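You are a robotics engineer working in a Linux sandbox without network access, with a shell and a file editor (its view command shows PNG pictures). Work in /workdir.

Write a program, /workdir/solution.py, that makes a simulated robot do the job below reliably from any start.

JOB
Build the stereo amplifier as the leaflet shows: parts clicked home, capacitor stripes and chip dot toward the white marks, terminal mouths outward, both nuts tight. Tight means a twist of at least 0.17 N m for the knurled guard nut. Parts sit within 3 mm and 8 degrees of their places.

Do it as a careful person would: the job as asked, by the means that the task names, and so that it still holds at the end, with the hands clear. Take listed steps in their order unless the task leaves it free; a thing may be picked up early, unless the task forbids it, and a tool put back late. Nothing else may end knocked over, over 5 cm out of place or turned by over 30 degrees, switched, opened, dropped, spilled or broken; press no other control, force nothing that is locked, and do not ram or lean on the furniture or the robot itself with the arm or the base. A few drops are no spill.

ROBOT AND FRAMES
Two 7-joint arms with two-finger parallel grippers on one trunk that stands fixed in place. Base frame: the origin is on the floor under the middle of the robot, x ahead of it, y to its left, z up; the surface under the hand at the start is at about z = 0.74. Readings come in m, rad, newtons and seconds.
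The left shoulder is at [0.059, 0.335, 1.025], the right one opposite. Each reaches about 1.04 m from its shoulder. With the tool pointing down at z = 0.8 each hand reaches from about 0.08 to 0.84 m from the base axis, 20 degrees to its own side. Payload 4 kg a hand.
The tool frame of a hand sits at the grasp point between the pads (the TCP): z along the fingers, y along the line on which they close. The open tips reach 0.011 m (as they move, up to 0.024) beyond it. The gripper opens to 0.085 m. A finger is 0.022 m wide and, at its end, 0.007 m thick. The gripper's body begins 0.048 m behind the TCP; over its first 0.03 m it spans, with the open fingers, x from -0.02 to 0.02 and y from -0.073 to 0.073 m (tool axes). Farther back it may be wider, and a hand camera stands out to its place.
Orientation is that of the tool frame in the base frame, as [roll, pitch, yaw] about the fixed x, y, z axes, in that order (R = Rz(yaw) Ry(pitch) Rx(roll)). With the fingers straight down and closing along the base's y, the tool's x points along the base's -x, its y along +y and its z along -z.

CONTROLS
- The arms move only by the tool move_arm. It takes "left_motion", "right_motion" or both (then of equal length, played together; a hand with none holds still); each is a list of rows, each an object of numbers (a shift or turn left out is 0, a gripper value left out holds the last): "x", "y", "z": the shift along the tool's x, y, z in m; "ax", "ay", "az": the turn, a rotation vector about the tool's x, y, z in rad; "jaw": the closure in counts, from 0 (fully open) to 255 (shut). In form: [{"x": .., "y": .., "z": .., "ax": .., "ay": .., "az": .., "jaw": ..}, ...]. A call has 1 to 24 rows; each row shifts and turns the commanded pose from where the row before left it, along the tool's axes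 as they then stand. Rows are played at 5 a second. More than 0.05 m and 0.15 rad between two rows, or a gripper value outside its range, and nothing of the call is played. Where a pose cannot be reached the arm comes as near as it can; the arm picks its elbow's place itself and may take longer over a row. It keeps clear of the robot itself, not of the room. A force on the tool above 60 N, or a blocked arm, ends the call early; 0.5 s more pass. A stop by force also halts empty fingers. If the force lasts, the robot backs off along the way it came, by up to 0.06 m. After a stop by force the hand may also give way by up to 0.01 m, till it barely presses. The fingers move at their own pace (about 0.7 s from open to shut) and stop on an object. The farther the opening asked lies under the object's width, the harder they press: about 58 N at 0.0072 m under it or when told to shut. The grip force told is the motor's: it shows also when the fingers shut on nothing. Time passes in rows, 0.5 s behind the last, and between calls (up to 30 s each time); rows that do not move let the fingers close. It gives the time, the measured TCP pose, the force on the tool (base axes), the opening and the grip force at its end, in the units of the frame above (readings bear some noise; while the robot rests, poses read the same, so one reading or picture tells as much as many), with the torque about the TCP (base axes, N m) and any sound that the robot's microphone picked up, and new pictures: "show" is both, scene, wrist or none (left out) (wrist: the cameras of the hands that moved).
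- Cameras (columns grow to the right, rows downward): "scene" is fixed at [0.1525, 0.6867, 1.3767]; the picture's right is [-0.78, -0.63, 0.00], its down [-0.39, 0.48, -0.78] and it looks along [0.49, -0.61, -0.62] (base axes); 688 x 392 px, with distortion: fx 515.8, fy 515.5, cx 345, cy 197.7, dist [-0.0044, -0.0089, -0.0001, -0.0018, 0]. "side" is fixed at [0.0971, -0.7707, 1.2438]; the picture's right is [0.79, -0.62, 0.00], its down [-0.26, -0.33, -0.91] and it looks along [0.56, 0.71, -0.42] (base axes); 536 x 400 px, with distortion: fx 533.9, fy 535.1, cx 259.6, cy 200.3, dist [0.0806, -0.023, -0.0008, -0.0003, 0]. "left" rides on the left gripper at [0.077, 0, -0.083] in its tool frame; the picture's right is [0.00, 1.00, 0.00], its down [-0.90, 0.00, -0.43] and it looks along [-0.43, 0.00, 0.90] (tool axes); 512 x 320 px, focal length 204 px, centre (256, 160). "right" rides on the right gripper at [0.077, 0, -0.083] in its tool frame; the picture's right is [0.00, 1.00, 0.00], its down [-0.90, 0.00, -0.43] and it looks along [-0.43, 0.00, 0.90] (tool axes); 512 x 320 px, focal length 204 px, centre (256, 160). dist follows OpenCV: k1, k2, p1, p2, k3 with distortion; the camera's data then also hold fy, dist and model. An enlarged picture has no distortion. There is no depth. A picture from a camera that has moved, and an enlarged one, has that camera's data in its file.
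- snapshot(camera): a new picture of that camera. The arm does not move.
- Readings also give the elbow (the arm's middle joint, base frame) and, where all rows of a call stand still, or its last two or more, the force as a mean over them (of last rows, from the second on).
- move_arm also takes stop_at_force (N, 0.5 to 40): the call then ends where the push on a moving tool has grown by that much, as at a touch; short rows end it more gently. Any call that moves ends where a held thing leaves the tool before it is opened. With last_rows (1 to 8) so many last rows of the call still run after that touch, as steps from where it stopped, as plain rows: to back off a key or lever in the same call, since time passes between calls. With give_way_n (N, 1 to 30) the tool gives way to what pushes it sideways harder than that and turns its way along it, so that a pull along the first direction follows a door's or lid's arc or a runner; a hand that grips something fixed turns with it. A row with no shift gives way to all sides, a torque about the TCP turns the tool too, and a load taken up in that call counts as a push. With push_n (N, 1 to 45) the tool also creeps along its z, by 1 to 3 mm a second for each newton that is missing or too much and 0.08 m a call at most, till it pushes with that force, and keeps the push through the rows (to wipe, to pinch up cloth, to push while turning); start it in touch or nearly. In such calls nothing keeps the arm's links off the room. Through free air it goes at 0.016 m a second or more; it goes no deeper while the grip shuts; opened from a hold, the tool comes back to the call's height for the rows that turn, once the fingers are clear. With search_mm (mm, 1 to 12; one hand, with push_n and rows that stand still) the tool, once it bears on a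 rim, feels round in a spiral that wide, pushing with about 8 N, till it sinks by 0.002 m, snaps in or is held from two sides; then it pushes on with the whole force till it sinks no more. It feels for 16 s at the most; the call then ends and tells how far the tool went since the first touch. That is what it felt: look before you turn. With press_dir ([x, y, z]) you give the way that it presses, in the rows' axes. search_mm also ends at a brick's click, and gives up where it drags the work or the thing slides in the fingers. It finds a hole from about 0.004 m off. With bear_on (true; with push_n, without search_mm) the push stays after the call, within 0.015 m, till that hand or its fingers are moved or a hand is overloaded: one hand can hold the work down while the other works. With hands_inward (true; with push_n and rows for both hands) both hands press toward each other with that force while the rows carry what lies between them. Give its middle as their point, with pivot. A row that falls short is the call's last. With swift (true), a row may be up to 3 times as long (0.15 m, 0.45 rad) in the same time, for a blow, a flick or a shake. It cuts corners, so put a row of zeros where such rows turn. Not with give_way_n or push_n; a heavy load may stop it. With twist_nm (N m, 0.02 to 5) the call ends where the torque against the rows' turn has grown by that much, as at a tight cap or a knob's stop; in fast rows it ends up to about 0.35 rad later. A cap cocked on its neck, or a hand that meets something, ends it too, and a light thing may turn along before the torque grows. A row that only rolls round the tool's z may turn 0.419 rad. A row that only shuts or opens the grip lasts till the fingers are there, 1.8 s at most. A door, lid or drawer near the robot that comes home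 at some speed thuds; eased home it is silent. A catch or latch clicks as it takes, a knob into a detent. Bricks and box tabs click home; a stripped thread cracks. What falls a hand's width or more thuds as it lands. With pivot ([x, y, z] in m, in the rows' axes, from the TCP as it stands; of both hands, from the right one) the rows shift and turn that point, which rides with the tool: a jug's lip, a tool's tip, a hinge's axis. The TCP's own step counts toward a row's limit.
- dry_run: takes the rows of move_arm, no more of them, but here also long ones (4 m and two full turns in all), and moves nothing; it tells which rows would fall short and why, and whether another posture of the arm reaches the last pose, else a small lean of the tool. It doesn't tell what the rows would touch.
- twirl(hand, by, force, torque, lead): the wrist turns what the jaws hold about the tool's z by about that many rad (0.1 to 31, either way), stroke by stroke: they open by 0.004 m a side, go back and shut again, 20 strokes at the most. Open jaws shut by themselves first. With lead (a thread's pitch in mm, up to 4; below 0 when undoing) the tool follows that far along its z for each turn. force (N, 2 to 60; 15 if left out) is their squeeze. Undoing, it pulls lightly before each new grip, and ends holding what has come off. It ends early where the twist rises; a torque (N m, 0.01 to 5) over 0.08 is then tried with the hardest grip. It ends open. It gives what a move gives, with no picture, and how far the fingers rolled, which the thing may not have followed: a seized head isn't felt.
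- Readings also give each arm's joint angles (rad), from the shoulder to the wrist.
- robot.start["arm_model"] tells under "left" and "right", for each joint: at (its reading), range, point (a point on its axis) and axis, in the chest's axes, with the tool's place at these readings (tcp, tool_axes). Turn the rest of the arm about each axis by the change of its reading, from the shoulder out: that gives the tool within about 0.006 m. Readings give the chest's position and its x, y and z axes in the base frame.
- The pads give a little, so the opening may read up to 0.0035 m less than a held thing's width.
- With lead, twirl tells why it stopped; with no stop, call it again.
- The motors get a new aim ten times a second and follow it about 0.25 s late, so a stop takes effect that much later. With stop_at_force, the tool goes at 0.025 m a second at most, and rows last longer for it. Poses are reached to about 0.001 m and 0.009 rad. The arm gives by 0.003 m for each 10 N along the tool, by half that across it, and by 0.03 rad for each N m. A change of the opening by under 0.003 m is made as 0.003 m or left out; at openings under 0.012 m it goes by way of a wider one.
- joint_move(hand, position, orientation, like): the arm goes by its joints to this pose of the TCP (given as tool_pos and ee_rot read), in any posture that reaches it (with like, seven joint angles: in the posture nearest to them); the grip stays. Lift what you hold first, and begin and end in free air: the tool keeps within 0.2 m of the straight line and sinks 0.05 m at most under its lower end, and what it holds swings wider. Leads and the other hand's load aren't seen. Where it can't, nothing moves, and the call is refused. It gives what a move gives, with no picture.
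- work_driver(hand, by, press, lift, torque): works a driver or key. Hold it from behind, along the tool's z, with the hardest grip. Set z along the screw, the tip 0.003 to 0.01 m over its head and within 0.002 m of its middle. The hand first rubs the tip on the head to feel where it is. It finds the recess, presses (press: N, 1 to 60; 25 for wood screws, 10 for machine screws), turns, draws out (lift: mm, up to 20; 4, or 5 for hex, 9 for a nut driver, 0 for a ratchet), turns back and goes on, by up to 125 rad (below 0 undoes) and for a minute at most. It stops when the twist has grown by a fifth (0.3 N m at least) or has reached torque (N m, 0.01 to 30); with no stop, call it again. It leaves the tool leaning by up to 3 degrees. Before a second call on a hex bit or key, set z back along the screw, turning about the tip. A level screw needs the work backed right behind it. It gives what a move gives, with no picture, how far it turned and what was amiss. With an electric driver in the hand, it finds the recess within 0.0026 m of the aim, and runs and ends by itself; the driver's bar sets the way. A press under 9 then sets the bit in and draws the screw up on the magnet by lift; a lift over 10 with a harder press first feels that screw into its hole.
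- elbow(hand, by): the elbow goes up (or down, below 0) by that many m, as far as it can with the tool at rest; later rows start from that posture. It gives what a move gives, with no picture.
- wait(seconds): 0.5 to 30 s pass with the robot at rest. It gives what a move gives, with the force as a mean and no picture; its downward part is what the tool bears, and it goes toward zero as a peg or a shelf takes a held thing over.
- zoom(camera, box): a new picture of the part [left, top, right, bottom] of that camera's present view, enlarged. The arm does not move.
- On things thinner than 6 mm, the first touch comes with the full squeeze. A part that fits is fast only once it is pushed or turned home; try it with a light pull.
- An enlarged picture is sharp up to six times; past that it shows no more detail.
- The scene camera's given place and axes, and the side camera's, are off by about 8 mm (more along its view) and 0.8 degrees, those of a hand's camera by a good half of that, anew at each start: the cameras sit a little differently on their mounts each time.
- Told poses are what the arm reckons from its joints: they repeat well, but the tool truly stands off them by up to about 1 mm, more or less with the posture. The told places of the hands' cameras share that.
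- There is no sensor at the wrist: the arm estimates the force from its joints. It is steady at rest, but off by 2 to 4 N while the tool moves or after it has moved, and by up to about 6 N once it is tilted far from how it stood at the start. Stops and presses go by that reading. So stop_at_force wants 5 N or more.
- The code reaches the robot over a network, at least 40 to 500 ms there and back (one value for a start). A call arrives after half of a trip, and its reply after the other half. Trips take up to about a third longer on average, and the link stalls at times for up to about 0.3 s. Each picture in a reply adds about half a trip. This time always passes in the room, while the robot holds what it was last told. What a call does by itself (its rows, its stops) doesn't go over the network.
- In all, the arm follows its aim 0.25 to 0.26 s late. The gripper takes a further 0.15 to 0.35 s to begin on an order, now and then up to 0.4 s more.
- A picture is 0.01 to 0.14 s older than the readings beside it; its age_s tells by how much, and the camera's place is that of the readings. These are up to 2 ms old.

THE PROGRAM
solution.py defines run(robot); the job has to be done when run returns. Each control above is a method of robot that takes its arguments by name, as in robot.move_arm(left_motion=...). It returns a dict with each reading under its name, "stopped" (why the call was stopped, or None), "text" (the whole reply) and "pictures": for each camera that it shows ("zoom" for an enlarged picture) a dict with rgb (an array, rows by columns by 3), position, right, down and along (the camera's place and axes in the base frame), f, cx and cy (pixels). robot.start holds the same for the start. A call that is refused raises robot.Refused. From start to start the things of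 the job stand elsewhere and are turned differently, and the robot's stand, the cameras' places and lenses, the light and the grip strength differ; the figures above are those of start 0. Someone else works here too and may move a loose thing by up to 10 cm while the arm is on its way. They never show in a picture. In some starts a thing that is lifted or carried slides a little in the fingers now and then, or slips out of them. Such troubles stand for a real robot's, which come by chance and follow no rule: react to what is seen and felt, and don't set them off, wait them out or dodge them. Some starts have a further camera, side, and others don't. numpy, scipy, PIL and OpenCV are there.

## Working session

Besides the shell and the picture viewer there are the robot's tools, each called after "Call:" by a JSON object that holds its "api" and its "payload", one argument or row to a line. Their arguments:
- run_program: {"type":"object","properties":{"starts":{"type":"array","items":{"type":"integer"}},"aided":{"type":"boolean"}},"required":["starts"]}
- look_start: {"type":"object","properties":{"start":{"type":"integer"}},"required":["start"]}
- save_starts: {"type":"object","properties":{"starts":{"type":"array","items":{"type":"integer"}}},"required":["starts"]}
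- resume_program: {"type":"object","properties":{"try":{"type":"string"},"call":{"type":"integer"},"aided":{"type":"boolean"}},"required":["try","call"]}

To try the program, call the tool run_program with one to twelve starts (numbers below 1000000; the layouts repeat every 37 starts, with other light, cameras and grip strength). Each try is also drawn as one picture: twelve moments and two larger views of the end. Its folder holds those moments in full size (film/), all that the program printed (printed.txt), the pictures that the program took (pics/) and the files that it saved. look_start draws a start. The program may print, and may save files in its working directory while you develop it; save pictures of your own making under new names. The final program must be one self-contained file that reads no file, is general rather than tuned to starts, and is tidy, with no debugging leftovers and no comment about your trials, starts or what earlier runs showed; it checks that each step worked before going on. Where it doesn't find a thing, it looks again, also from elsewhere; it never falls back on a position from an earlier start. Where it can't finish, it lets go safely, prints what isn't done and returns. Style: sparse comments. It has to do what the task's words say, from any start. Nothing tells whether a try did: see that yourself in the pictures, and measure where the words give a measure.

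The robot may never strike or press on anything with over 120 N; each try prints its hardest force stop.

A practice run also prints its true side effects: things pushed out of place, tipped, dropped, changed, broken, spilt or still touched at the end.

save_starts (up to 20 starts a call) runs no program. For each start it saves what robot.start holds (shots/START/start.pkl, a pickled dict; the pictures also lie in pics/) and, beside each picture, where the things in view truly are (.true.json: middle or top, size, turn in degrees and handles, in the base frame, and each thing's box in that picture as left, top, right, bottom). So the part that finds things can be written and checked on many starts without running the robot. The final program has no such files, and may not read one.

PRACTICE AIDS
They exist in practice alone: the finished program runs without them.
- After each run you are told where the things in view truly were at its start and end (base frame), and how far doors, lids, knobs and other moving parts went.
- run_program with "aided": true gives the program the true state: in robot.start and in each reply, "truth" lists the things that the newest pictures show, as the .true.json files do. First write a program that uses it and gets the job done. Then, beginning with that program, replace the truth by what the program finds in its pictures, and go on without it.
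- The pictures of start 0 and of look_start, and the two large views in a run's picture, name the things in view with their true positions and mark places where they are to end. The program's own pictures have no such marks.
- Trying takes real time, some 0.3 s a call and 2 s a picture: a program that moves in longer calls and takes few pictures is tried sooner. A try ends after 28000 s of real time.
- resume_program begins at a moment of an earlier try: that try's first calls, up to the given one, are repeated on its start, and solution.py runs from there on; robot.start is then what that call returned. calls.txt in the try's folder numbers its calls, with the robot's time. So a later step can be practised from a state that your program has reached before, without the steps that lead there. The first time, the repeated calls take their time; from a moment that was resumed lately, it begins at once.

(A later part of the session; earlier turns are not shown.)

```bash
        """Tells whether the part is home."""
        height = self.insert(place)
        self.inspect(place)
        if self.clicked() if self.kind.push else self.kind is NUT or height < 2.5 * MM:
            return True
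        return self.press_home(place)


# ---------------------------------------------------------------- the whole job

class Assembly(Workshop):

    def __init__(self, robot):
        super().__init__(robot)
        self.errand = self.thing = None
        self.shunned, self.doubts = [], []

    def snaps(self):
        return sum(arm.snaps for arm in self.arms)

    def poise(self, top, thing, shift=0 * EZ):
        """Brings shut fingers over the top of a part; gives the arm and the pose in which they touch it."""
        arms = sorted(self.arms, key=lambda arm: arm is not self.active)
        for arm, pose in itertools.islice(pressing_poses(arms, top, self.relief([thing]), shift), 0, 24, 4):
            self.take_turn(arm)
            with contextlib.suppress(OutOfReach):
                arm.travel(lifted(pose, 0.03), self.relief(), opening=SHUT, onward=0.035)
                arm.settle(lifted(pose, 0.012), 0.6 * MM)
                return arm, pose
        raise OutOfReach(f"the fingers can't get at the {thing.kind.name}")

    def draw_out(self, thing):
        """Draws a part that no grasp fits into the open, under the finger tips."""
        shift = way_out(thing.kind, thing.true_pose, self.relief([thing]))
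        log('DRAG', thing.kind.name, thing.spot * 1e3, shift * 1e3)
        arm, pose = self.poise(np.r_[thing.spot[:2], apply(thing.pose, thing.kind.shape.hull)[:, 2].max()], thing, shift)
        arm.feel_down(pose[2, 3] - 8 * MM)
        arm.push(6, shift)
        arm.ease_off()
        raise Gone(f"the {thing.kind.name} has been drawn out")

    def next_move(self, kind, place):
        """Plans an errand for a loose part of the kind; tells whether it ends in the place."""
        if not self.loose([kind]):
            self.gather([kind], SLANTS)
        things = sorted(self.loose([kind]), key=lambda thing: np.linalg.norm(thing.spot - self.active.tool[:3, 3]))
        if not things:
            raise Stuck(f"no {kind.name} is to be found")
        for self.thing in things:
            move, last = plan(self.arms, kind, self.thing.true_pose, self.board @ place, self.relief([self.thing]), self.shunned)
            if move:
                log('== PLAN', kind.name, move.arm.hand, *(round(float(np.sign(T[2, 0]) * angle(T[:3, 2], -EZ) / DEG)) for T in (move.start @ move.hold, move.end @ move.hold)), float(move.cost), last, self.thing.spot * 1e3, move.end[:3, 3] * 1e3)
                self.errand = Errand(self, self.thing, move)
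                return last
        self.draw_out(self.thing)

    def recover(self, trouble):
        """Frees the hand, and looks again at what the trouble has put in doubt."""
        arm, errand, thing = self.active, self.errand, self.thing
        arm.give_way()
        near = thing.spot if thing and isinstance(trouble, Gone) and not (errand and errand.carrying) else arm.tool[:3, 3]
        if errand and (arm.holding or not errand.taken):
            self.shunned.append((errand.arm, (errand.move.end if errand.taken else errand.move.start) @ errand.move.hold))
        if arm.holding:
            arm.rise(0.03)
            errand.put_down(errand.move.start)
        elif arm.tool[2, 3] < 0.12:
            arm.grip(max(arm.opening, errand.opening if errand else 0))
            arm.rise(0.05)
        lost = [thing] if isinstance(trouble, Gone) or errand and errand.carrying else []
        if isinstance(trouble, Blocked):
            lost += [t for t in self.loose() if np.linalg.norm((t.spot - near)[:2]) < 0.12]
        self.things = [t for t in self.things if t.kind and t not in lost]
        self.errand = self.thing = None
        if isinstance(trouble, (Shifted, Blocked)):
            self.find_board_again()
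        self.gather([t.kind for t in lost if t], SLANTS[:2], near)

    def build_in(self, kind, place):
        """Works at one part till it is home."""
        trouble, unheard = None, 0
        for _ in range(20):
            try:
                if trouble:
                    self.recover(trouble)
                trouble = self.errand = self.thing = None
                last = self.next_move(kind, place)
                self.errand.pick()
                if not last:
                    self.errand.put_down(self.errand.move.end)
                    continue
                home = self.errand.build_in(place)
                unheard += not home
                if home or unheard > 2:
                    self.doubts += [f"the {kind.name} may not be fully home"] * (not home)
                    self.thing.place, self.shunned = place, []
                    return
            except Trouble as error:
                log('TROUBLE', type(error).__name__, error, self.active.tool[:3, 3] * 1e3)
                trouble = error
        raise Stuck(f"the {kind.name} couldn't be put in: {trouble}")

    def prepare(self):
        for step in (self.get_bearings, lambda: self.gather(KIT, SLANTS[:2])):
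            for attempt in range(3):
                try:
                    step()
                    break
                except Trouble as trouble:
                    log('TROUBLE', type(trouble).__name__, trouble)
                    if attempt == 2:
                        raise Stuck(trouble)

    def clear_off(self):
        """Sets down what a hand still holds, and takes both hands away."""
        for arm in self.arms:
            with contextlib.suppress(Trouble):
                if arm.holding:
                    arm.feel_down(TABLE)
                    arm.grip(arm.opening + SLACK)
                if arm.tool[2, 3] < 0.12:
                    arm.rise(0.05)
            with contextlib.suppress(Trouble):
                self.park(arm)
EOF
python3 - <<'EOF'
p='/workdir/src/e_arm.py'
s=open(p).read()
s=s.replace('''    def rest(self):''','''    def twirl(self, by):
        """Turns a nut down till it is tight, or off if by is below 0; gives how far the fingers rolled."""
        self.holding = 0.0
        reply = self.order("twirl", hand=self.hand, by=by, force=20, torque=TIGHT if by > 0 else 1.5 * TIGHT, lead=np.copysign(0.8, by))
        self.aim = self.tool
        log('twirl', self.tool[:3, 3] * 1e3, self.force, self.opening * 1e3, extra(reply))
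        rolled = re.search(r"rolled: (-?[\\d.]+)", reply["text"])
        return abs(float(rolled[1])) if rolled else 0.0

    def rest(self):''')
s=s.replace('''class Trouble(Exception):''','''TIGHT = 0.26  # N m, with a margin for the error of the arm's estimate


class Trouble(Exception):''')
open(p,'w').write(s)
EOF
cd dev; python3 build.py; python3 lint.py
```

```text
unused globals ['build', 'restore', 'run', 'traceback']
unused methods ['get_bearings', 'find_plate']
unused attrs ['held']
long lines [890, 1358, 1370, 1460, 1671, 1720, 1748, 1810, 1833, 1862, 1865, 1868, 1870, 1877, 1896, 1904] lines 1928
```

```bash
cd /workdir; ls -la src dev; wc -l src/*.py
```

```text
dev:
total 312
drwxr-xr-x 2 agent agent   4096 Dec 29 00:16 .
drwxr-xr-x 8 agent agent   4096 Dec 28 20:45 ..
-rw-r--r-- 1 agent agent 112274 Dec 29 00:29 S.py
-rw-r--r-- 1 agent agent   2906 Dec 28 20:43 ba0.py
-rw-r--r-- 1 agent agent   1633 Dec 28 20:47 board_p.pkl
-rw-r--r-- 1 agent agent    267 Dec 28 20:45 build.py
-rw-r--r-- 1 agent agent    340 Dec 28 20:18 common.py
-rw-r--r-- 1 agent agent   1174 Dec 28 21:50 ds.py
-rw-r--r-- 1 agent agent   2995 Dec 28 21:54 dv.py
-rw-r--r-- 1 agent agent   1600 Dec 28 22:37 evalplan.py
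-rw-r--r-- 1 agent agent    718 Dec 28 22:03 evalrec.py
-rw-r--r-- 1 agent agent   1779 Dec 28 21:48 evalsv.py
-rw-r--r-- 1 agent agent   2935 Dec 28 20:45 fitboard.py
-rw-r--r-- 1 agent agent   1237 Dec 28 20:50 fithand.py
-rw-r--r-- 1 agent agent    954 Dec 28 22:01 fitparts.py
-rw-r--r-- 1 agent agent   1161 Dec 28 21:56 kindtmp.py
-rwxr-xr-x 1 agent agent    256 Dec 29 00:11 lg.sh
-rw-r--r-- 1 agent agent   1943 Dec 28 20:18 lib0.py
-rw-r--r-- 1 agent agent   1235 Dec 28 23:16 lint.py
-rw-r--r-- 1 agent agent   1010 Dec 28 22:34 mkposes.py
-rw-r--r-- 1 agent agent   8025 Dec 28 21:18 mock.py
-rw-r--r-- 1 agent agent    841 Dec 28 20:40 mont.py
-rw-r--r-- 1 agent agent   3902 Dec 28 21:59 parts.py
-rw-r--r-- 1 agent agent  67833 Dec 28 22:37 poses.pkl
-rw-r--r-- 1 agent agent   1184 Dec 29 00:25 q.py
-rw-r--r-- 1 agent agent    531 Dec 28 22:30 q2.py
-rw-r--r-- 1 agent agent    585 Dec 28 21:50 show.py
-rw-r--r-- 1 agent agent    769 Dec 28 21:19 t_data.py
-rw-r--r-- 1 agent agent    276 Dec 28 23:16 t_exp.py
-rw-r--r-- 1 agent agent   2149 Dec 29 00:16 t_jm.py
-rw-r--r-- 1 agent agent   2281 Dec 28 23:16 t_log.py
-rw-r--r-- 1 agent agent    303 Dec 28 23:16 t_res.py
-rw-r--r-- 1 agent agent   4704 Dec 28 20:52 t_survey.py

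src:
total 136
drwxr-xr-x 2 agent agent  4096 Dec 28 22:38 .
drwxr-xr-x 8 agent agent  4096 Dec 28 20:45 ..
-rw-r--r-- 1 agent agent  8088 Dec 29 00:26 a_geometry.py
-rw-r--r-- 1 agent agent 13326 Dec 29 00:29 b_shapes.py
-rw-r--r-- 1 agent agent  9464 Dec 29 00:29 c_fit.py
-rw-r--r-- 1 agent agent  4766 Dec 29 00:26 d_bench.py
-rw-r--r-- 1 agent agent 16228 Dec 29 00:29 e_arm.py
-rw-r--r-- 1 agent agent  8124 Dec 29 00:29 f_survey.py
-rw-r--r-- 1 agent agent  7752 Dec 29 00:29 g_recognise.py
-rw-r--r-- 1 agent agent 17404 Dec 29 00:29 h_workshop.py
-rw-r--r-- 1 agent agent  9139 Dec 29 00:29 i_grasps.py
-rw-r--r-- 1 agent agent 17983 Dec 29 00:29 j_assembly.py
   204 src/a_geometry.py
   281 src/b_shapes.py
   183 src/c_fit.py
   107 src/d_bench.py
   328 src/e_arm.py
   146 src/f_survey.py
   137 src/g_recognise.py
   311 src/h_workshop.py
   153 src/i_grasps.py
   346 src/j_assembly.py
  2196 total
```

```bash
cd /workdir; cat src/a_*.py src/b_*.py src/c_*.py
```

```text
"""Builds the stereo amplifier of the leaflet with two arms and their hand cameras."""
import contextlib
import functools
import itertools
import re
from collections import namedtuple

import cv2
import numpy as np
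from scipy.optimize import least_squares
from scipy.spatial.transform import Rotation

MM = 1e-3
DEG = np.pi / 180
EX, EY, EZ = np.eye(3)
HANDS = ("left", "right")


# ---------------------------------------------------------------- geometry

def unit(v):
    return v / np.maximum(np.linalg.norm(v, axis=-1, keepdims=True), 1e-12)


def turn(vector):
    return cv2.Rodrigues(np.asarray(vector, float))[0]


def turn_vector(R):
    return Rotation.from_matrix(R).as_rotvec()


def turn_onto(a, b):
    """The shortest turn that takes direction a to direction b."""
    axis = np.cross(a, b)
    if np.linalg.norm(axis) < 1e-9:
        axis = np.cross(a, EX if abs(a[0]) < 0.9 else EY)
    return turn(unit(axis) * angle(a, b))


def angle(a, b):
    return float(np.arccos(np.clip(np.dot(unit(a), unit(b)), -1, 1)))


def frame(R=np.eye(3), p=(0, 0, 0)):
    T = np.zeros(np.broadcast_shapes(np.shape(R)[:-2], np.shape(p)[:-1]) + (4, 4))
    T[..., :3, :3], T[..., :3, 3], T[..., 3, 3] = R, p, 1
    return T


def inverse(T):
    return frame(T[:3, :3].T, -T[:3, :3].T @ T[:3, 3])


def apply(T, points):
    """The points under a pose, or under each of a stack of poses."""
    return np.asarray(points) @ np.swapaxes(T[..., :3, :3], -1, -2) + (T[:3, 3] if T.ndim == 2 else T[:, None, :3, 3])


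def shifted(T, shift):
    return frame(T[..., :3, :3], T[..., :3, 3] + shift)


def lifted(T, height):
    return shifted(T, EZ * height)


def nudged(T, step):
    """T after a shift step[:3] and a turn step[3:] in its own axes."""
    return T @ frame(turn(step[3:]), step[:3])


def gap(A, B):
    """The step that takes A to B, as nudged() wants it."""
    D = inverse(A) @ B
    return np.r_[D[:3, 3], turn_vector(D[:3, :3])]


def spin(yaw):
    return turn(EZ * yaw)


def heading(azimuth, zenith=np.pi / 2):
    return np.array([np.cos(azimuth) * np.sin(zenith), np.sin(azimuth) * np.sin(zenith), np.cos(zenith)])


def directions(count):
    k = np.arange(count) + 0.5
    return heading(k * np.pi * (1 + 5 ** 0.5), np.arccos(1 - 2 * k / count)).T


HERE = np.eye(4)
NOTHING = np.zeros((0, 3))
DOWN = np.diag([-1.0, 1.0, -1.0])


def oblong(width, depth, x=0.0, y=0.0):
    return np.array([[1, -1], [1, 1], [-1, 1], [-1, -1]]) * [width / 2, depth / 2] + [x, y]


def circle(radius, x=0.0, y=0.0, corners=24):
    a = (np.arange(corners) + 0.5) * 2 * np.pi / corners
    return np.c_[np.cos(a), np.sin(a)] * radius * 2 / (1 + np.cos(np.pi / corners)) + [x, y]


def inside(outline, points):
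    """Which of the plane points lie in a convex outline."""
    side = np.roll(outline, -1, 0) - outline
    d = points[:, None] - outline
    cross = side[:, 0] * d[..., 1] - side[:, 1] * d[..., 0]
    return (cross >= 0).all(1) | (cross <= 0).all(1)


class Shape:
    """Convex solids with flat marks on them; built in mm, kept in m."""

    def __init__(self):
        self.solids, self.faces, self.marks, self.lines, self.corners = [], [], [], [], []

    def prism(self, outline, z0, z1, paint, top=None, taper=None, traced="bst"):
        """traced names the edges to look for in pictures: bottom, sides, top."""
        n = len(outline)
        low = np.c_[outline, np.full(n, z0)] * MM
        high = np.c_[outline if taper is None else taper, np.full(n, z1)] * MM
        normals = unit(np.cross(np.roll(low, -1, 0) - low, high - low))
        for i in range(n):
            j = (i + 1) % n
            self.faces.append((np.array([low[i], low[j], high[j], high[i]]), normals[i], paint))
            if "b" in traced:
                self.lines.append((low[i], low[j], normals[i], -EZ, False))
            if "t" in traced:
                self.lines.append((high[i], high[j], normals[i], EZ, False))
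            if "s" in traced:
                self.lines.append((low[j], high[j], normals[i], normals[j], n > 8))
        self.faces += [(low, -EZ, paint), (high, EZ, top or paint)]
        keep = slice(None, None, 2 if n > 12 else 1)
        offsets = np.r_[(normals * low).sum(1)[keep], -z0 * MM, z1 * MM]
        self.solids.append((np.vstack([normals[keep], -EZ, EZ]), offsets - (n > 12) * 0.04 * np.ptp(low[:, 0])))
        self.corners.append(np.vstack([low, high]))
        return self

    def mark(self, outline, axis, level, paint, facing=1, traced=True):
        """A patch in the plane where coordinate `axis` equals level."""
        points = np.insert(np.asarray(outline, float), axis, level, axis=1) * MM
        normal = np.eye(3)[axis] * facing
        self.marks.append((np.delete(points, axis, 1), axis, level * MM, normal, paint))
        if traced:
            self.lines += [(a, b, normal, normal, False) for a, b in zip(points, np.roll(points, -1, 0))]
        return self

    def finish(self, spacing=1.2):
        rows = []
        for a, b, n1, n2, smooth in self.lines:
            count = max(1, int(np.linalg.norm(b - a) / (spacing * MM)))
            rows += [np.r_[a + (b - a) * (k + 0.5) / count, unit(b - a), n1, n2, smooth] for k in range(count)]
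        rows = np.array(rows).reshape(-1, 13)
        self.edge, self.tangent, self.side1, self.side2 = np.split(rows[:, :12], 4, axis=1)
        self.smooth, self.printed = rows[:, 12] > 0, (self.side1 == self.side2).all(1)
        self.hull = np.vstack(self.corners)
        self.low, self.high = self.hull.min(0), self.hull.max(0)
        self.middle = (self.low + self.high) / 2
        self.radius = np.linalg.norm(self.hull - self.middle, axis=1).max()
        return self

    def skin(self):
        """Points all over the surface, away from its edges, with their normals and paints."""
        rows = []
        for corners, normal, paint in self.faces:
            axes = np.array([unit(corners[1] - corners[0]), np.cross(normal, unit(corners[1] - corners[0]))])
            flat = (corners - corners.mean(0)) @ axes.T
            counts = np.maximum((np.ptp(flat, axis=0) - 2.6 * MM) // (3 * MM), 0)
            grid = np.stack(np.meshgrid(*(np.arange(-n, n + 1) * 1.5 * MM for n in counts)), -1).reshape(-1, 2)
            points = corners.mean(0) + grid[inside(flat * (1 - 1.3 * MM / np.abs(flat).max(0)).clip(0.1), grid)] @ axes
            paints = np.full(len(points), paint, object)
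            for outline, axis, level, facing, mark_paint in self.marks:
                if facing @ normal > 0.6:
                    on, middle = np.abs(points[:, axis] - level) < 3 * MM, outline.mean(0)
                    for grow, new in ((1.2 * MM, None), (-0.6 * MM, mark_paint)):
                        rim = middle + (outline - middle) * (1 + grow / np.abs(outline - middle).max(0))
                        paints[on & inside(rim, np.delete(points, axis, 1))] = new
            rows += [(point, normal, paint) for point, paint in zip(points, paints) if paint]
        return tuple(np.array(column) for column in zip(*rows))

    def hides(self, points, eye, margin=-0.1 * MM):
        """Which points the solids hide from the eye; both in the shape's frame."""
        hidden = np.zeros(len(points), bool)
        for normals, offsets in self.solids:
            start = points @ normals.T - offsets - margin
            rate = (eye - points) @ normals.T
            cut = -start / np.where(np.abs(rate) < 1e-12, 1e-12, rate)
            enter = np.where(rate < 0, cut, 0).max(1)
            leave = np.where(rate >= 0, cut, 1).min(1)
            hidden |= enter < leave
        return hidden

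    def visible_edges(self, eye):
        """Indices of the edge points seen from the eye, and which of them are outline."""
        ray = unit(eye - self.edge)
        a, b = (ray * self.side1).sum(1), (ray * self.side2).sum(1)
        outline = (a > 0) != (b > 0)
        index = np.flatnonzero(outline | ((np.minimum(a, b) > 0.08) & ~self.smooth))
        index = index[~self.hides(self.edge[index], eye)]
        return index, outline[index]


# ---------------------------------------------------------------- the hand

SHUT, WIDE = 0.0, 0.085
FINGER = 11 * MM
CAMERA = frame(np.array([[0, -0.9028, -0.43], [1, 0, 0], [0, -0.43, 0.9028]]), [0.077, 0, -0.083])


def tip_depth(opening):
    """How far the finger tips reach beyond the TCP."""
    return np.sqrt(0.05715 ** 2 - (opening / 2 - 0.006) ** 2) - 0.03285


def hand_boxes(opening):
    """Low and high corners of boxes round the hand's half on the +y side; the pad comes first."""
    t, h = tip_depth(opening) / MM, opening / 2 / MM
    boxes = np.array([
        (-11, h, t - 38, 11, h + 7.2, t), (-8, h + 7, t - 38, 8, h + 13, t - 7),
        (-19.5, h - 2, t - 52, 19.5, h + 19, t - 37), (-14, h + 10, t - 62, 14, h + 31, t - 42),
        (-20, -1, -95, 20, max(62, h + 31), t - 60), (-38, -1, -160, 38, 43, -88),
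        (-45, -1, -330, 45, 45, -150), (70, -1, -114, 108, 17, -76), (38, -1, -125, 80, 8, -92),
        (-60, -1, -122, -38, 18, -80), (38, -1, -185, 88, 47, -142)]) * MM
    return boxes[:, :3], boxes[:, 3:]


@functools.lru_cache(None)
def hand_points(millimetres):
    """Points along the fingers' edges, and over the rest of the hand, at that opening."""
    clouds = []
    for k, (low, high) in enumerate(zip(*hand_boxes(millimetres * MM))):
        spacing = (3.2 if k < 2 else 15 if high[2] > -0.14 else 22) * MM
        axes = [np.linspace(a, b, int((b - a) / spacing) + 2) for a, b in zip(low, high)]
        grid = np.stack(np.meshgrid(*axes), -1).reshape(-1, 3)
        faces = ((grid == low) | (grid == high)).sum(1)
        grid = grid[(faces > (k < 2)) & (grid[:, 1] > 0)]
        clouds.append(np.vstack([grid, grid * [1, -1, 1]]))
    return np.vstack(clouds[:2]), np.vstack(clouds[2:])


def hand_screen(opening):
    """What of the hand can get before its own camera."""
    shape = Shape()
    for low, high in list(zip(*hand_boxes(opening)))[:5]:
        (x, y, _), (width, depth, _) = (low + high) / 2 / MM, (high - low) / MM
        for side in (1, -1):
            shape.prism(oblong(width, depth, x, side * y), low[2] / MM, high[2] / MM, "black", traced="")
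    return shape


def pad_shape(opening):
    """The pads' light front faces and far edges, on which a hand camera is calibrated."""
    shape, t, h = Shape(), tip_depth(opening) / MM, opening / 2 / MM
    for side in (1, -1):
        shape.mark(oblong(5.05, 34, side * (h + 4.0), t - 20.2), 0, 11, "grey")
        shape.lines.append((*np.array([[-11, side * h, t - 5], [-11, side * h, t - 36]]) * MM, EX, EX, False))
    shape.corners.append(np.zeros((1, 3)))
    return shape.finish(1.0)


# ---------------------------------------------------------------- the kit, in mm from the middle of the board's face

BOARD_SIZE = 150, 216
TABLE, MAT = -28 * MM, -20 * MM
POSTS, POST_TOP = ((48, 97), (48, -97)), 59
PINS, PIN_TOP = ((48, 22), (48, -22)), 26
SHAFTS, SHAFT_TOP = ((-50, 75), (-50, 25), (-50, -31)), 17
SOCKETS = (
    (48, 61, 28.1, 28.1, 5.8), (48, -61, 28.1, 28.1, 5.8), (48, 0, 21.2, 25.1, 5.8),
    (0, 43, 22.1, 22.1, 5.8), (0, -41, 22.1, 22.1, 5.8), (0, 1, 20.7, 24.0, 5.8),
    (0, -89.4, 25.5, 19.7, 5.8), (-50, -89.4, 25.5, 19.7, 5.8), (0, 85, 10.5, 24.1, 10))


def board_shape():
    shape = Shape().prism(oblong(*BOARD_SIZE), -1.6, 0, "blue", traced="t")
    for x, y, width, depth, height in SOCKETS:
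        shape.prism(oblong(width, depth, x, y), 0, height, "black")
    for x, y in ((31, 61), (31, -61), (34.5, 0)):
        shape.mark(oblong(4.6, 12.5, x, y), 2, 0.3, "white")
    for k in range(17):
        shape.mark(oblong(2.2, 3.4, -30.2, 85.1 - 8.52 * k), 2, 0.6, "white")
    for x, y in SHAFTS:
        shape.prism(oblong(12.7, 11.7, x, y), 0, 5.6, "silver", traced="t")
        shape.prism(circle(3, x, y, 12), 5.6, SHAFT_TOP, "silver", traced="s")
    for spots, radius, top in ((POSTS, 2.2, POST_TOP), (PINS, 1.5, PIN_TOP)):
        for x, y in spots:
            shape.prism(circle(radius, x, y, 12), 0, top, "silver", traced="s")
    return shape.finish(1.5)


BOARD = board_shape()
BOARD_RIM = Shape().prism(oblong(*BOARD_SIZE), -1.6, 0, "blue", traced="t").finish(2.5)


def blocks(*outlines_and_tops):
    shape = Shape()
    for outline, top in outlines_and_tops:
        shape.prism(outline, MAT / MM, top, "grey", traced="")
    return shape.finish()


CHASSIS = blocks((oblong(160, 318, 0, 46), -9), (circle(37.5, 0, 163), 26), (circle(6, 0, 163, 8), 30),
                 (oblong(16, 10, -18, 104), 3), (oblong(22, 20, -15, 119), 12))
HOLDERS = blocks((oblong(56, 11, 135, 106), -8), (oblong(56, 11, 135, -14), -8), (oblong(12, 27, 35, 381), -8),
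                 *((circle(2.2, 114, y, 8), -7) for y in (-170, -230, -290)), (circle(5, 163, 403, 8), -19.5))


def leaflet_shape():
    """A wedge from the leaflet's foot to the wall, traced on the sheet's rim."""
    shape = Shape().prism(oblong(180, 421, 90), 0, 258, "white", taper=oblong(30, 421, 165), traced="")
    rim, normal, _ = shape.faces[2]
    shape.lines += [(a, b, normal, normal, False) for a, b in zip(rim, np.roll(rim, -1, 0))]
    return shape.finish(6)


LEAFLET = leaflet_shape()
MAT_SHAPE = Shape().prism(oblong(270, 738, 40, 46), TABLE / MM, MAT / MM, "mat").finish(4)
WALL, SHELF = 0.375, 0.56


def capacitor_shape():
    shape = Shape().prism(oblong(22.75, 22.75), 0, 3.4, "plain").prism(circle(10.4), 3.4, 7.9, None, traced="")
    shape.prism(circle(11), 7.9, 33.4, "dark", "glossy", traced="st").mark(circle(8.85), 2, 33.8, "glossy")
    for normal in (heading(151.5 * DEG), heading(208.5 * DEG)):
        shape.lines.append(((11.1 * normal + 8 * EZ) * MM, (11.1 * normal + 33 * EZ) * MM, normal, normal, False))
    shape.mark(oblong(10.5, 25.8, 0, 20.8), 0, -10.5, "pale", -1, traced=False)
    shape.mark(oblong(6, 9, -7, 21.3), 0, 9, "glossy", traced=False)
    return shape.mark(oblong(12, 9, 3, 21.3), 1, -9.5, "rough", -1, traced=False).finish()


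def chip_shape():
    shape = Shape().prism(oblong(15.55, 19.6), 0, 12.15, "plain")
    for side in (1, -1):
        shape.mark(oblong(14, 7, 0, 4.5), 1, side * 10, "rough", side, traced=False)
    return shape.mark(oblong(8.4, 16.2, 2.15), 2, 12.45, "glossy").mark(circle(2.05, -5.2, 0, 12), 2, 12.45, None).finish()


def terminal_shape():
    shape = Shape().prism(oblong(19.6, 13.65), 0, 17.6, "plain")
    for x in (-5, 5):
        shape.mark(oblong(6, 6.5, x, 11.1), 1, -7.15, "glossy", -1).mark(circle(2.8, x, 0, 12), 2, 18.1, None)
    return shape.finish()


def fuse_shape():
    shape = Shape().prism(oblong(4.8, 18.6), 6.3, 18.45, "plain", "glossy")
    for y in (-4.6, 4.6):
        shape.prism(oblong(0.8, 5, 0, y), 0, 6.3, None, traced="bs")
    return shape.finish()


def sink_shape():
    shape = Shape().prism(oblong(29.6, 54), 0, 4.2, "glossy")
    for k in range(8):
        shape.prism(oblong(29.6, 1.35, 0, (k - 3.5) * 4.38), 4.2, 22.1, "glossy", traced="st")
    for y in (-22.1, 22.1):
        shape.mark(circle(2.25, 0, y, 12), 2, 4.2, None)
< truncated lines 362-387 >
...sy", traced="bs").prism(circle(10.75), 4.05, 12.5, "glossy")
    return bored(shape, 2.85, 0, 12.5)


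def knob_shape(radius, height):
    shape = Shape().prism(circle(radius), 0, height - 1.2, "glossy")
    return bored(shape.prism(circle(radius), height - 1.2, height, None, "plain", circle(radius - 0.95), "t"), 3, 0)


# Two faces of a block on which the pads can close along an axis; the pads stay above the floor.
Side = namedtuple("Side", "axis section bottom top floor", defaults=[-np.inf])


def box_sides(width, depth, bottom, top):
    return [Side(axis, (width, depth), bottom, top) for axis in range(3)]


def barrel_side(diameter, bottom, top, axis=0, floor=-np.inf):
    return Side(axis, np.roll([diameter, 3], axis), bottom, top, floor)


class Kind:
    """A kind of part.

    It looks alike every 1/folds of a turn about its z; round ones have 0 folds. It may be put down with one of the ups
    pointing up. Its place begins at the height of the rim. The hand that puts it there may lean by so many degrees, need
    not go the last short mm, and pushes with so many newtons; 0 is for parts that don't click.
    """

    def __init__(self, name, shape, folds, tint, places, sides, ups=None, reversible=False, lean=60, short=0, rim=5.8, push=25):
        self.name, self.shape, self.folds, self.tint, self.reversible = name, shape, folds, np.array(tint), reversible
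        self.places = [frame(p=np.array(place) * MM) for place in places]
        self.sides, self.ups = sides, FACES if ups is None else ups
        self.lean, self.short, self.rim, self.push = lean * DEG, short * MM, rim * MM, push

    def twins(self):
        """The moves that leave the part looking the same."""
        folds, middle = self.folds or 24, self.shape.middle
        turns = [spin(2 * np.pi * k / folds) @ flip for flip in (np.eye(3), DOWN)[:1 + self.reversible] for k in range(folds)]
        return np.array([frame(R, middle - R @ middle) for R in turns])

    def turns(self, ups, step):
        """The orientations in which one of the directions of the part points up."""
        kept, turns = [], []
        for up in ups:
            if not kept or (self.twins[:, :3, :3] @ up @ np.transpose(kept)).max() < np.cos(0.7 * step):
                kept.append(up)
                span = 2 * np.pi if abs(up[2]) < 0.999 else 2 * np.pi / self.folds if self.folds else 0
                turns += [spin(yaw) @ turn_onto(up, EZ) for yaw in np.linspace(0, span, int(span / step) + 1, endpoint=False)]
        return turns

    def rests(self):
        return self.turns(FACES, 2.4 * MM / self.shape.radius)

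    def tilts(self):
        return self.turns(directions(130), max(3.6 * MM / self.shape.radius, 0.19))

    def twin_near(self, pose, other):
        """The same pose of the part, told so that it differs least from the other."""
        poses = pose @ self.twins
        pose = poses[(poses[:, :3, :3] * other[:3, :3]).sum((1, 2)).argmax()]
        if not self.folds:
            D = pose[:3, :3].T @ other[:3, :3]
            pose = pose @ frame(spin(np.arctan2(D[1, 0] - D[0, 1], D[0, 0] + D[1, 1])))
        return pose

    def alike(self, A, B, shift, tilt):
        if np.linalg.norm(apply(A, self.shape.middle) - apply(B, self.shape.middle)) > shift:
            return False
        return (self.twin_near(A, B)[:3, :3] * B[:3, :3]).sum() > 1 + 2 * np.cos(tilt)


NEUTRAL = 0, -0.06
UPRIGHT, SIDES = [EZ], [EX, EY, -EX, -EY]
FACES = [*UPRIGHT, *SIDES, -EZ]
RELAY = Kind("relay", lettered_box(15.15, 18.65, 15.1, (9, 15)), 2, (-0.5, 0.28), [(0, 1, 2)], box_sides(15.5, 19, 0, 15.5))
FUSE = Kind("fuse", fuse_shape(), 2, (1.26, -0.1), [(0, 85, 0.75)], box_sides(5, 19, 6.3, 18.5)[:2], [EX],
            short=4, rim=10, push=11)
CHIP = Kind("chip", chip_shape(), 1, NEUTRAL, [(48, 0, 2.6)], box_sides(16, 20, 0, 12.3))
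TERMINAL = Kind("terminal", terminal_shape(), 1, (-0.62, -0.51), [(0, -89.4, 2), (-50, -89.4, 2)], box_sides(20, 14, 0, 18))
CHOKE = Kind("choke", lettered_box(16.65, 16.65, 13.5, (6, 6)), 4, NEUTRAL, [(0, 43, 2), (0, -41, 2)], box_sides(17, 17, 0, 14)[1:])
CAPACITOR = Kind("capacitor", capacitor_shape(), 1, NEUTRAL, [(48, 61, 2), (48, -61, 2)],
                 [barrel_side(22, 8, 33.4, axis, floor=4.5) for axis in (0, 1)], UPRIGHT + SIDES)
SINK = Kind("heat sink", sink_shape(), 2, (0.48, -0.94), [(48, 0, 15)], [Side(0, (30, 32), 0, 22), Side(1, (30, 32), 5, 22, 5.5)],
            [EZ, EX], lean=30, rim=PIN_TOP, push=0)
SLEEVE = Kind("sleeve", sleeve_shape(), 0, NEUTRAL, [(x, y, 0) for x, y in POSTS], [barrel_side(13, 0, 41.3)], [EZ, EY],
              reversible=True, lean=40, rim=POST_TOP, push=0)
PLATE = Kind("guard plate", plate_shape(), 2, (0.7, -0.9), [(48, 0, 42)], [Side(0, (46, 150), 0, 5)], [],
             lean=30, rim=POST_TOP, push=0)
NUT = Kind("nut", nut_shape(), 0, (0.2, -0.84), [(x, y, 46.8) for x, y in POSTS], [barrel_side(21.6, 4, 12.5)], [EZ, EY],
           lean=0, rim=POST_TOP, push=0)
VOLUME = Kind("volume knob", knob_shape(14.6, 18.5), 0, NEUTRAL, [(*SHAFTS[2], 6.5)], [barrel_side(29, 0, 17)], [EZ, EY],
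              lean=20, rim=SHAFT_TOP)
TONE = Kind("tone knob", knob_shape(10.5, 16.7), 0, NEUTRAL, [(x, y, 6.5) for x, y in SHAFTS[:2]], [barrel_side(20.6, 0, 15.5)],
            [EZ, EY], lean=20, rim=SHAFT_TOP)
KIT = RELAY, FUSE, CHIP, TERMINAL, CHOKE, CAPACITOR, SINK, SLEEVE, PLATE, NUT, VOLUME, TONE


# ---------------------------------------------------------------- pictures and edge fits

class View:
    """A picture of a hand camera, with the place that the camera was told to have."""

    def __init__(self, picture, hand=None, opening=None):
        self.rgb = np.asarray(picture["rgb"])
        self.f = float(picture["f"])
        self.centre = np.array([picture["cx"], picture["cy"]]) - 0.5
        self.size = np.array(self.rgb.shape[1::-1])
        axes = np.stack([picture["right"], picture["down"], picture["along"]], 1)
        self.told = frame(Rotation.from_matrix(axes).as_matrix(), picture["position"])
        self.pose = self.told
        self.hand, self.opening = hand, opening
        self.screens = []

    @property
    def pixels(self):
        return np.stack(np.meshgrid(*map(np.arange, self.size)), -1)

    def slopes(self):
        """The picture's slopes to the right and downward, in units of the faintest edge that counts."""
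        image = cv2.GaussianBlur(self.rgb.astype(np.float32), (0, 0), 0.9)
        gx, gy = (cv2.Sobel(image, -1, dx, 1 - dx, scale=1 / 8) for dx in (1, 0))
        grain = np.median(np.sqrt((gx * gx + gy * gy).sum(2)))
        faint = float(max(1.3 * grain, 0.011 * np.percentile(image, 75), 0.25))
        return gx / faint, gy / faint

    def ridges(self):
        """The strength of the picture's edges along their crests, and the direction across them."""
        gx, gy = self.slopes
        xx, yy, xy = (cv2.GaussianBlur((a * b).sum(2), (0, 0), 0.8) for a, b in ((gx, gx), (gy, gy), (gx, gy)))
        direction, size = 0.5 * np.arctan2(2 * xy, xx - yy), np.hypot(2 * xy, xx - yy)
        pixels, step = self.pixels, np.stack([np.cos(direction), np.sin(direction)], -1)
        crest = size >= np.maximum(sample(size, pixels + step), sample(size, pixels - step))
        return crest * size / (size + 1.2), direction

    def bold(self):
        """Near 1 where the picture has a bold edge, as at print."""
        light = cv2.GaussianBlur(self.rgb.astype(np.float32).mean(2), (0, 0), 0.9)
        slope = np.hypot(*(cv2.Sobel(light, -1, dx, 1 - dx, scale=1 / 8) for dx in (1, 0)))
        ratio = (slope / np.maximum(0.07 * cv2.GaussianBlur(light, (0, 0), 4), 5 * np.median(slope) + 0.1)) ** 3
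        return ratio / (1 + ratio)

    def project(self, points):
        local = (np.asarray(points) - self.pose[:3, 3]) @ self.pose[:3, :3]
        return self.centre + self.f * local[..., :2] / np.maximum(local[..., 2:], 1e-3)

    def onto_level(self, pixels, z):
        pixels = np.asarray(pixels, float)
        rays = np.concatenate([(pixels - self.centre) / self.f, np.ones_like(pixels[..., :1])], -1) @ self.pose[:3, :3].T
        return self.pose[:3, 3] + rays * (z - self.pose[2, 3]) / np.minimum(rays[..., 2:], -1e-3)

    def scale(self, point):
        """Pixels per metre at a point."""
        return self.f / max((point - self.pose[:3, 3]) @ self.pose[:3, 2], 1e-3)

    def shows(self, points, border=3, screens=()):
        """Which points lie in the picture with no known thing before them."""
        pixels = self.project(points)
        seen = ((pixels > border) & (pixels < self.size - 1 - border)).all(-1)
        for shape, pose in [*self.screens, *screens]:
            back = inverse(pose)
            seen[seen] = ~shape.hides(apply(back, points[seen]), apply(back, self.pose[:3, 3]), 0.3 * MM)
        return seen

    def silhouette(self, shape, pose=HERE, grow=0):
        mask = np.zeros(self.size[::-1], np.uint8)
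        for corners in shape.corners:
            local = apply(inverse(self.pose) @ pose, corners)
            near = local[:, 2] < 0.02
            a, b = (local[pick].reshape(-1, 3) for pick in np.meshgrid(np.flatnonzero(near), np.flatnonzero(~near)))
            local = np.vstack([local[~near], a + (b - a) * (0.02 - a[:, 2:]) / (b[:, 2:] - a[:, 2:])])
            if len(local):
                pixels = self.centre + self.f * local[:, :2] / local[:, 2:]
                cv2.fillConvexPoly(mask, cv2.convexHull(np.rint(np.clip(pixels, -3e4, 3e4)).astype(np.int32)), 1)
        return cv2.dilate(mask, disc(grow)) > 0


def disc(radius):
    return cv2.getStructuringElement(cv2.MORPH_ELLIPSE, (2 * int(radius) + 1,) * 2)


def sample(image, pixels):
    pixels = np.asarray(pixels, np.float32)
    return cv2.remap(image, pixels[..., 0], pixels[..., 1], cv2.INTER_LINEAR, borderMode=cv2.BORDER_REPLICATE)


class Edges:
    """The visible edge points of a shape in a view, each matched to an edge in the picture."""

    def __init__(self, view, shape, pose, reach, screens=()):
        index, outline = shape.visible_edges(apply(inverse(pose), view.pose[:3, 3]))
        seen = view.shows(apply(pose, shape.edge[index]), screens=screens)
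        self.view, self.index, self.outline = view, index[seen], outline[seen]
        self.points = shape.edge[self.index]
        self.normals = self.found = np.zeros((0, 2))
        self.strength = self.scale = np.zeros(0)
        if len(self.points):
            self.match(pose, shape.tangent[self.index], reach)

    def match(self, pose, tangents, reach):
        view = self.view
        world = apply(pose, self.points)
        pixels = view.project(world)
        along = unit(view.project(apply(pose, self.points + tangents * 1e-4)) - pixels)
        self.normals = along @ np.array([[0.0, 1.0], [-1.0, 0.0]])
        self.scale = view.f / np.maximum((world - view.pose[:3, 3]) @ view.pose[:3, 2], 1e-2)
        span = max(2.0, reach * np.median(self.scale))
        steps = np.arange(-np.ceil(span) - 1, np.ceil(span) + 2)
        at = pixels[:, None] + steps[:, None] * self.normals[:, None]
        gx, gy = (sum(sample(image, at + k * along[:, None]) for k in (-2, 0, 2)) / 3 for image in view.slopes)
        nx, ny = self.normals[:, 0, None, None], self.normals[:, 1, None, None]
        across = np.linalg.norm(gx * nx + gy * ny, axis=2)
        clean = np.maximum(across - np.linalg.norm(gy * nx - gx * ny, axis=2), 0)[:, 1:-1]
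        before, here, after = across[:, :-2], across[:, 1:-1], across[:, 2:]
        strength = np.where((here >= before) & (here > after), clean ** 2 / (clean ** 2 + 1), 0)
        best = (strength * (35 + clean) * np.exp(-(steps[1:-1] / span) ** 2)).argmax(1)
        pick = np.arange(len(best)), best
        bend = np.minimum(before[pick] - 2 * here[pick] + after[pick], -1e-6)
        offset = steps[1:-1][best] + np.clip(0.5 * (before[pick] - after[pick]) / bend, -0.5, 0.5)
        self.found = pixels + offset[:, None] * self.normals
        self.strength = strength[pick]

    def misses(self, pose):
        """How far each matched edge lies from the shape's, in m at the shape."""
        pixels = self.view.project(apply(pose, self.points))
        return ((self.found - pixels) * self.normals).sum(1) / self.scale

    def rates(self, pose):
        """How the edges move in the picture with a step of the shape."""
        relative = inverse(self.view.pose) @ pose
        local = apply(relative, self.points)
        way = np.c_[self.normals, -(self.normals * local[:, :2]).sum(1) / np.maximum(local[:, 2], 1e-2)]
        own = way @ relative[:3, :3]
        return np.c_[own, np.cross(self.points, own)]

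    def weights(self, misses, tolerance):
        tolerance = np.maximum(tolerance, 0.6 / self.scale)
        return self.strength / (1 + (misses / tolerance) ** 2) ** 2 / (0.2 * MM) ** 2

    def support(self, pose, tolerance=0.35 * MM):
        tolerance = np.maximum(tolerance, 1.2 / self.scale)
        return self.strength * np.exp(-0.5 * (self.misses(pose) / tolerance) ** 2)


def stiffness(shift, tilt):
    return np.diag(1 / np.r_[np.broadcast_to(shift, 3), np.broadcast_to(tilt, 3)] ** 2)


Fit = namedtuple("Fit", "pose support matches")


def fit(views, shape, pose, reaches=(2, 1.2, 0.8, 0.5), prior=None, screens=(), slack=1e-6):
    """Moves the shape till its edges lie on those of the views.

    prior is (pose, stiffness); slack is about how far each camera may stand off its told place.
    """
    offsets = np.zeros((len(views), 3))
    for reach in reaches:
        matches = [Edges(view, shape, shifted(pose, offset), reach * MM, screens) for view, offset in zip(views, offsets)]
        for tolerance in (0.8, 0.5, 0.35):
            H, g = np.eye(6 + offsets.size) / slack ** 2, np.r_[np.zeros(6), -offsets.ravel() / slack ** 2]
            H[:6, :6] = stiffness(2 * MM, 0.15)
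            if prior is not None:
                H[:6, :6] += prior[1]
                g[:6] += prior[1] @ gap(pose, prior[0])
            for k, (edges, offset) in enumerate(zip(matches, offsets)):
                J, misses = edges.rates(shifted(pose, offset)), edges.misses(shifted(pose, offset))
                J, own = np.c_[J, J[:, :3] @ pose[:3, :3].T], np.r_[:6, 6 + 3 * k:9 + 3 * k]
                w = edges.weights(misses, reach * MM * tolerance)
                H[np.ix_(own, own)] += J.T @ (J * w[:, None])
                g[own] += J.T @ (w * misses)
            step = np.linalg.solve(H, g)
            pose, offsets = nudged(pose, step[:6]), offsets + step[6:].reshape(-1, 3)
    matches = [(edges, shifted(pose, offset)) for edges, offset in zip(matches, offsets)]
    support = np.concatenate([edges.support(seen) for edges, seen in matches])
    return Fit(pose, float(support.sum() / max(len(support), 20)), matches)
```

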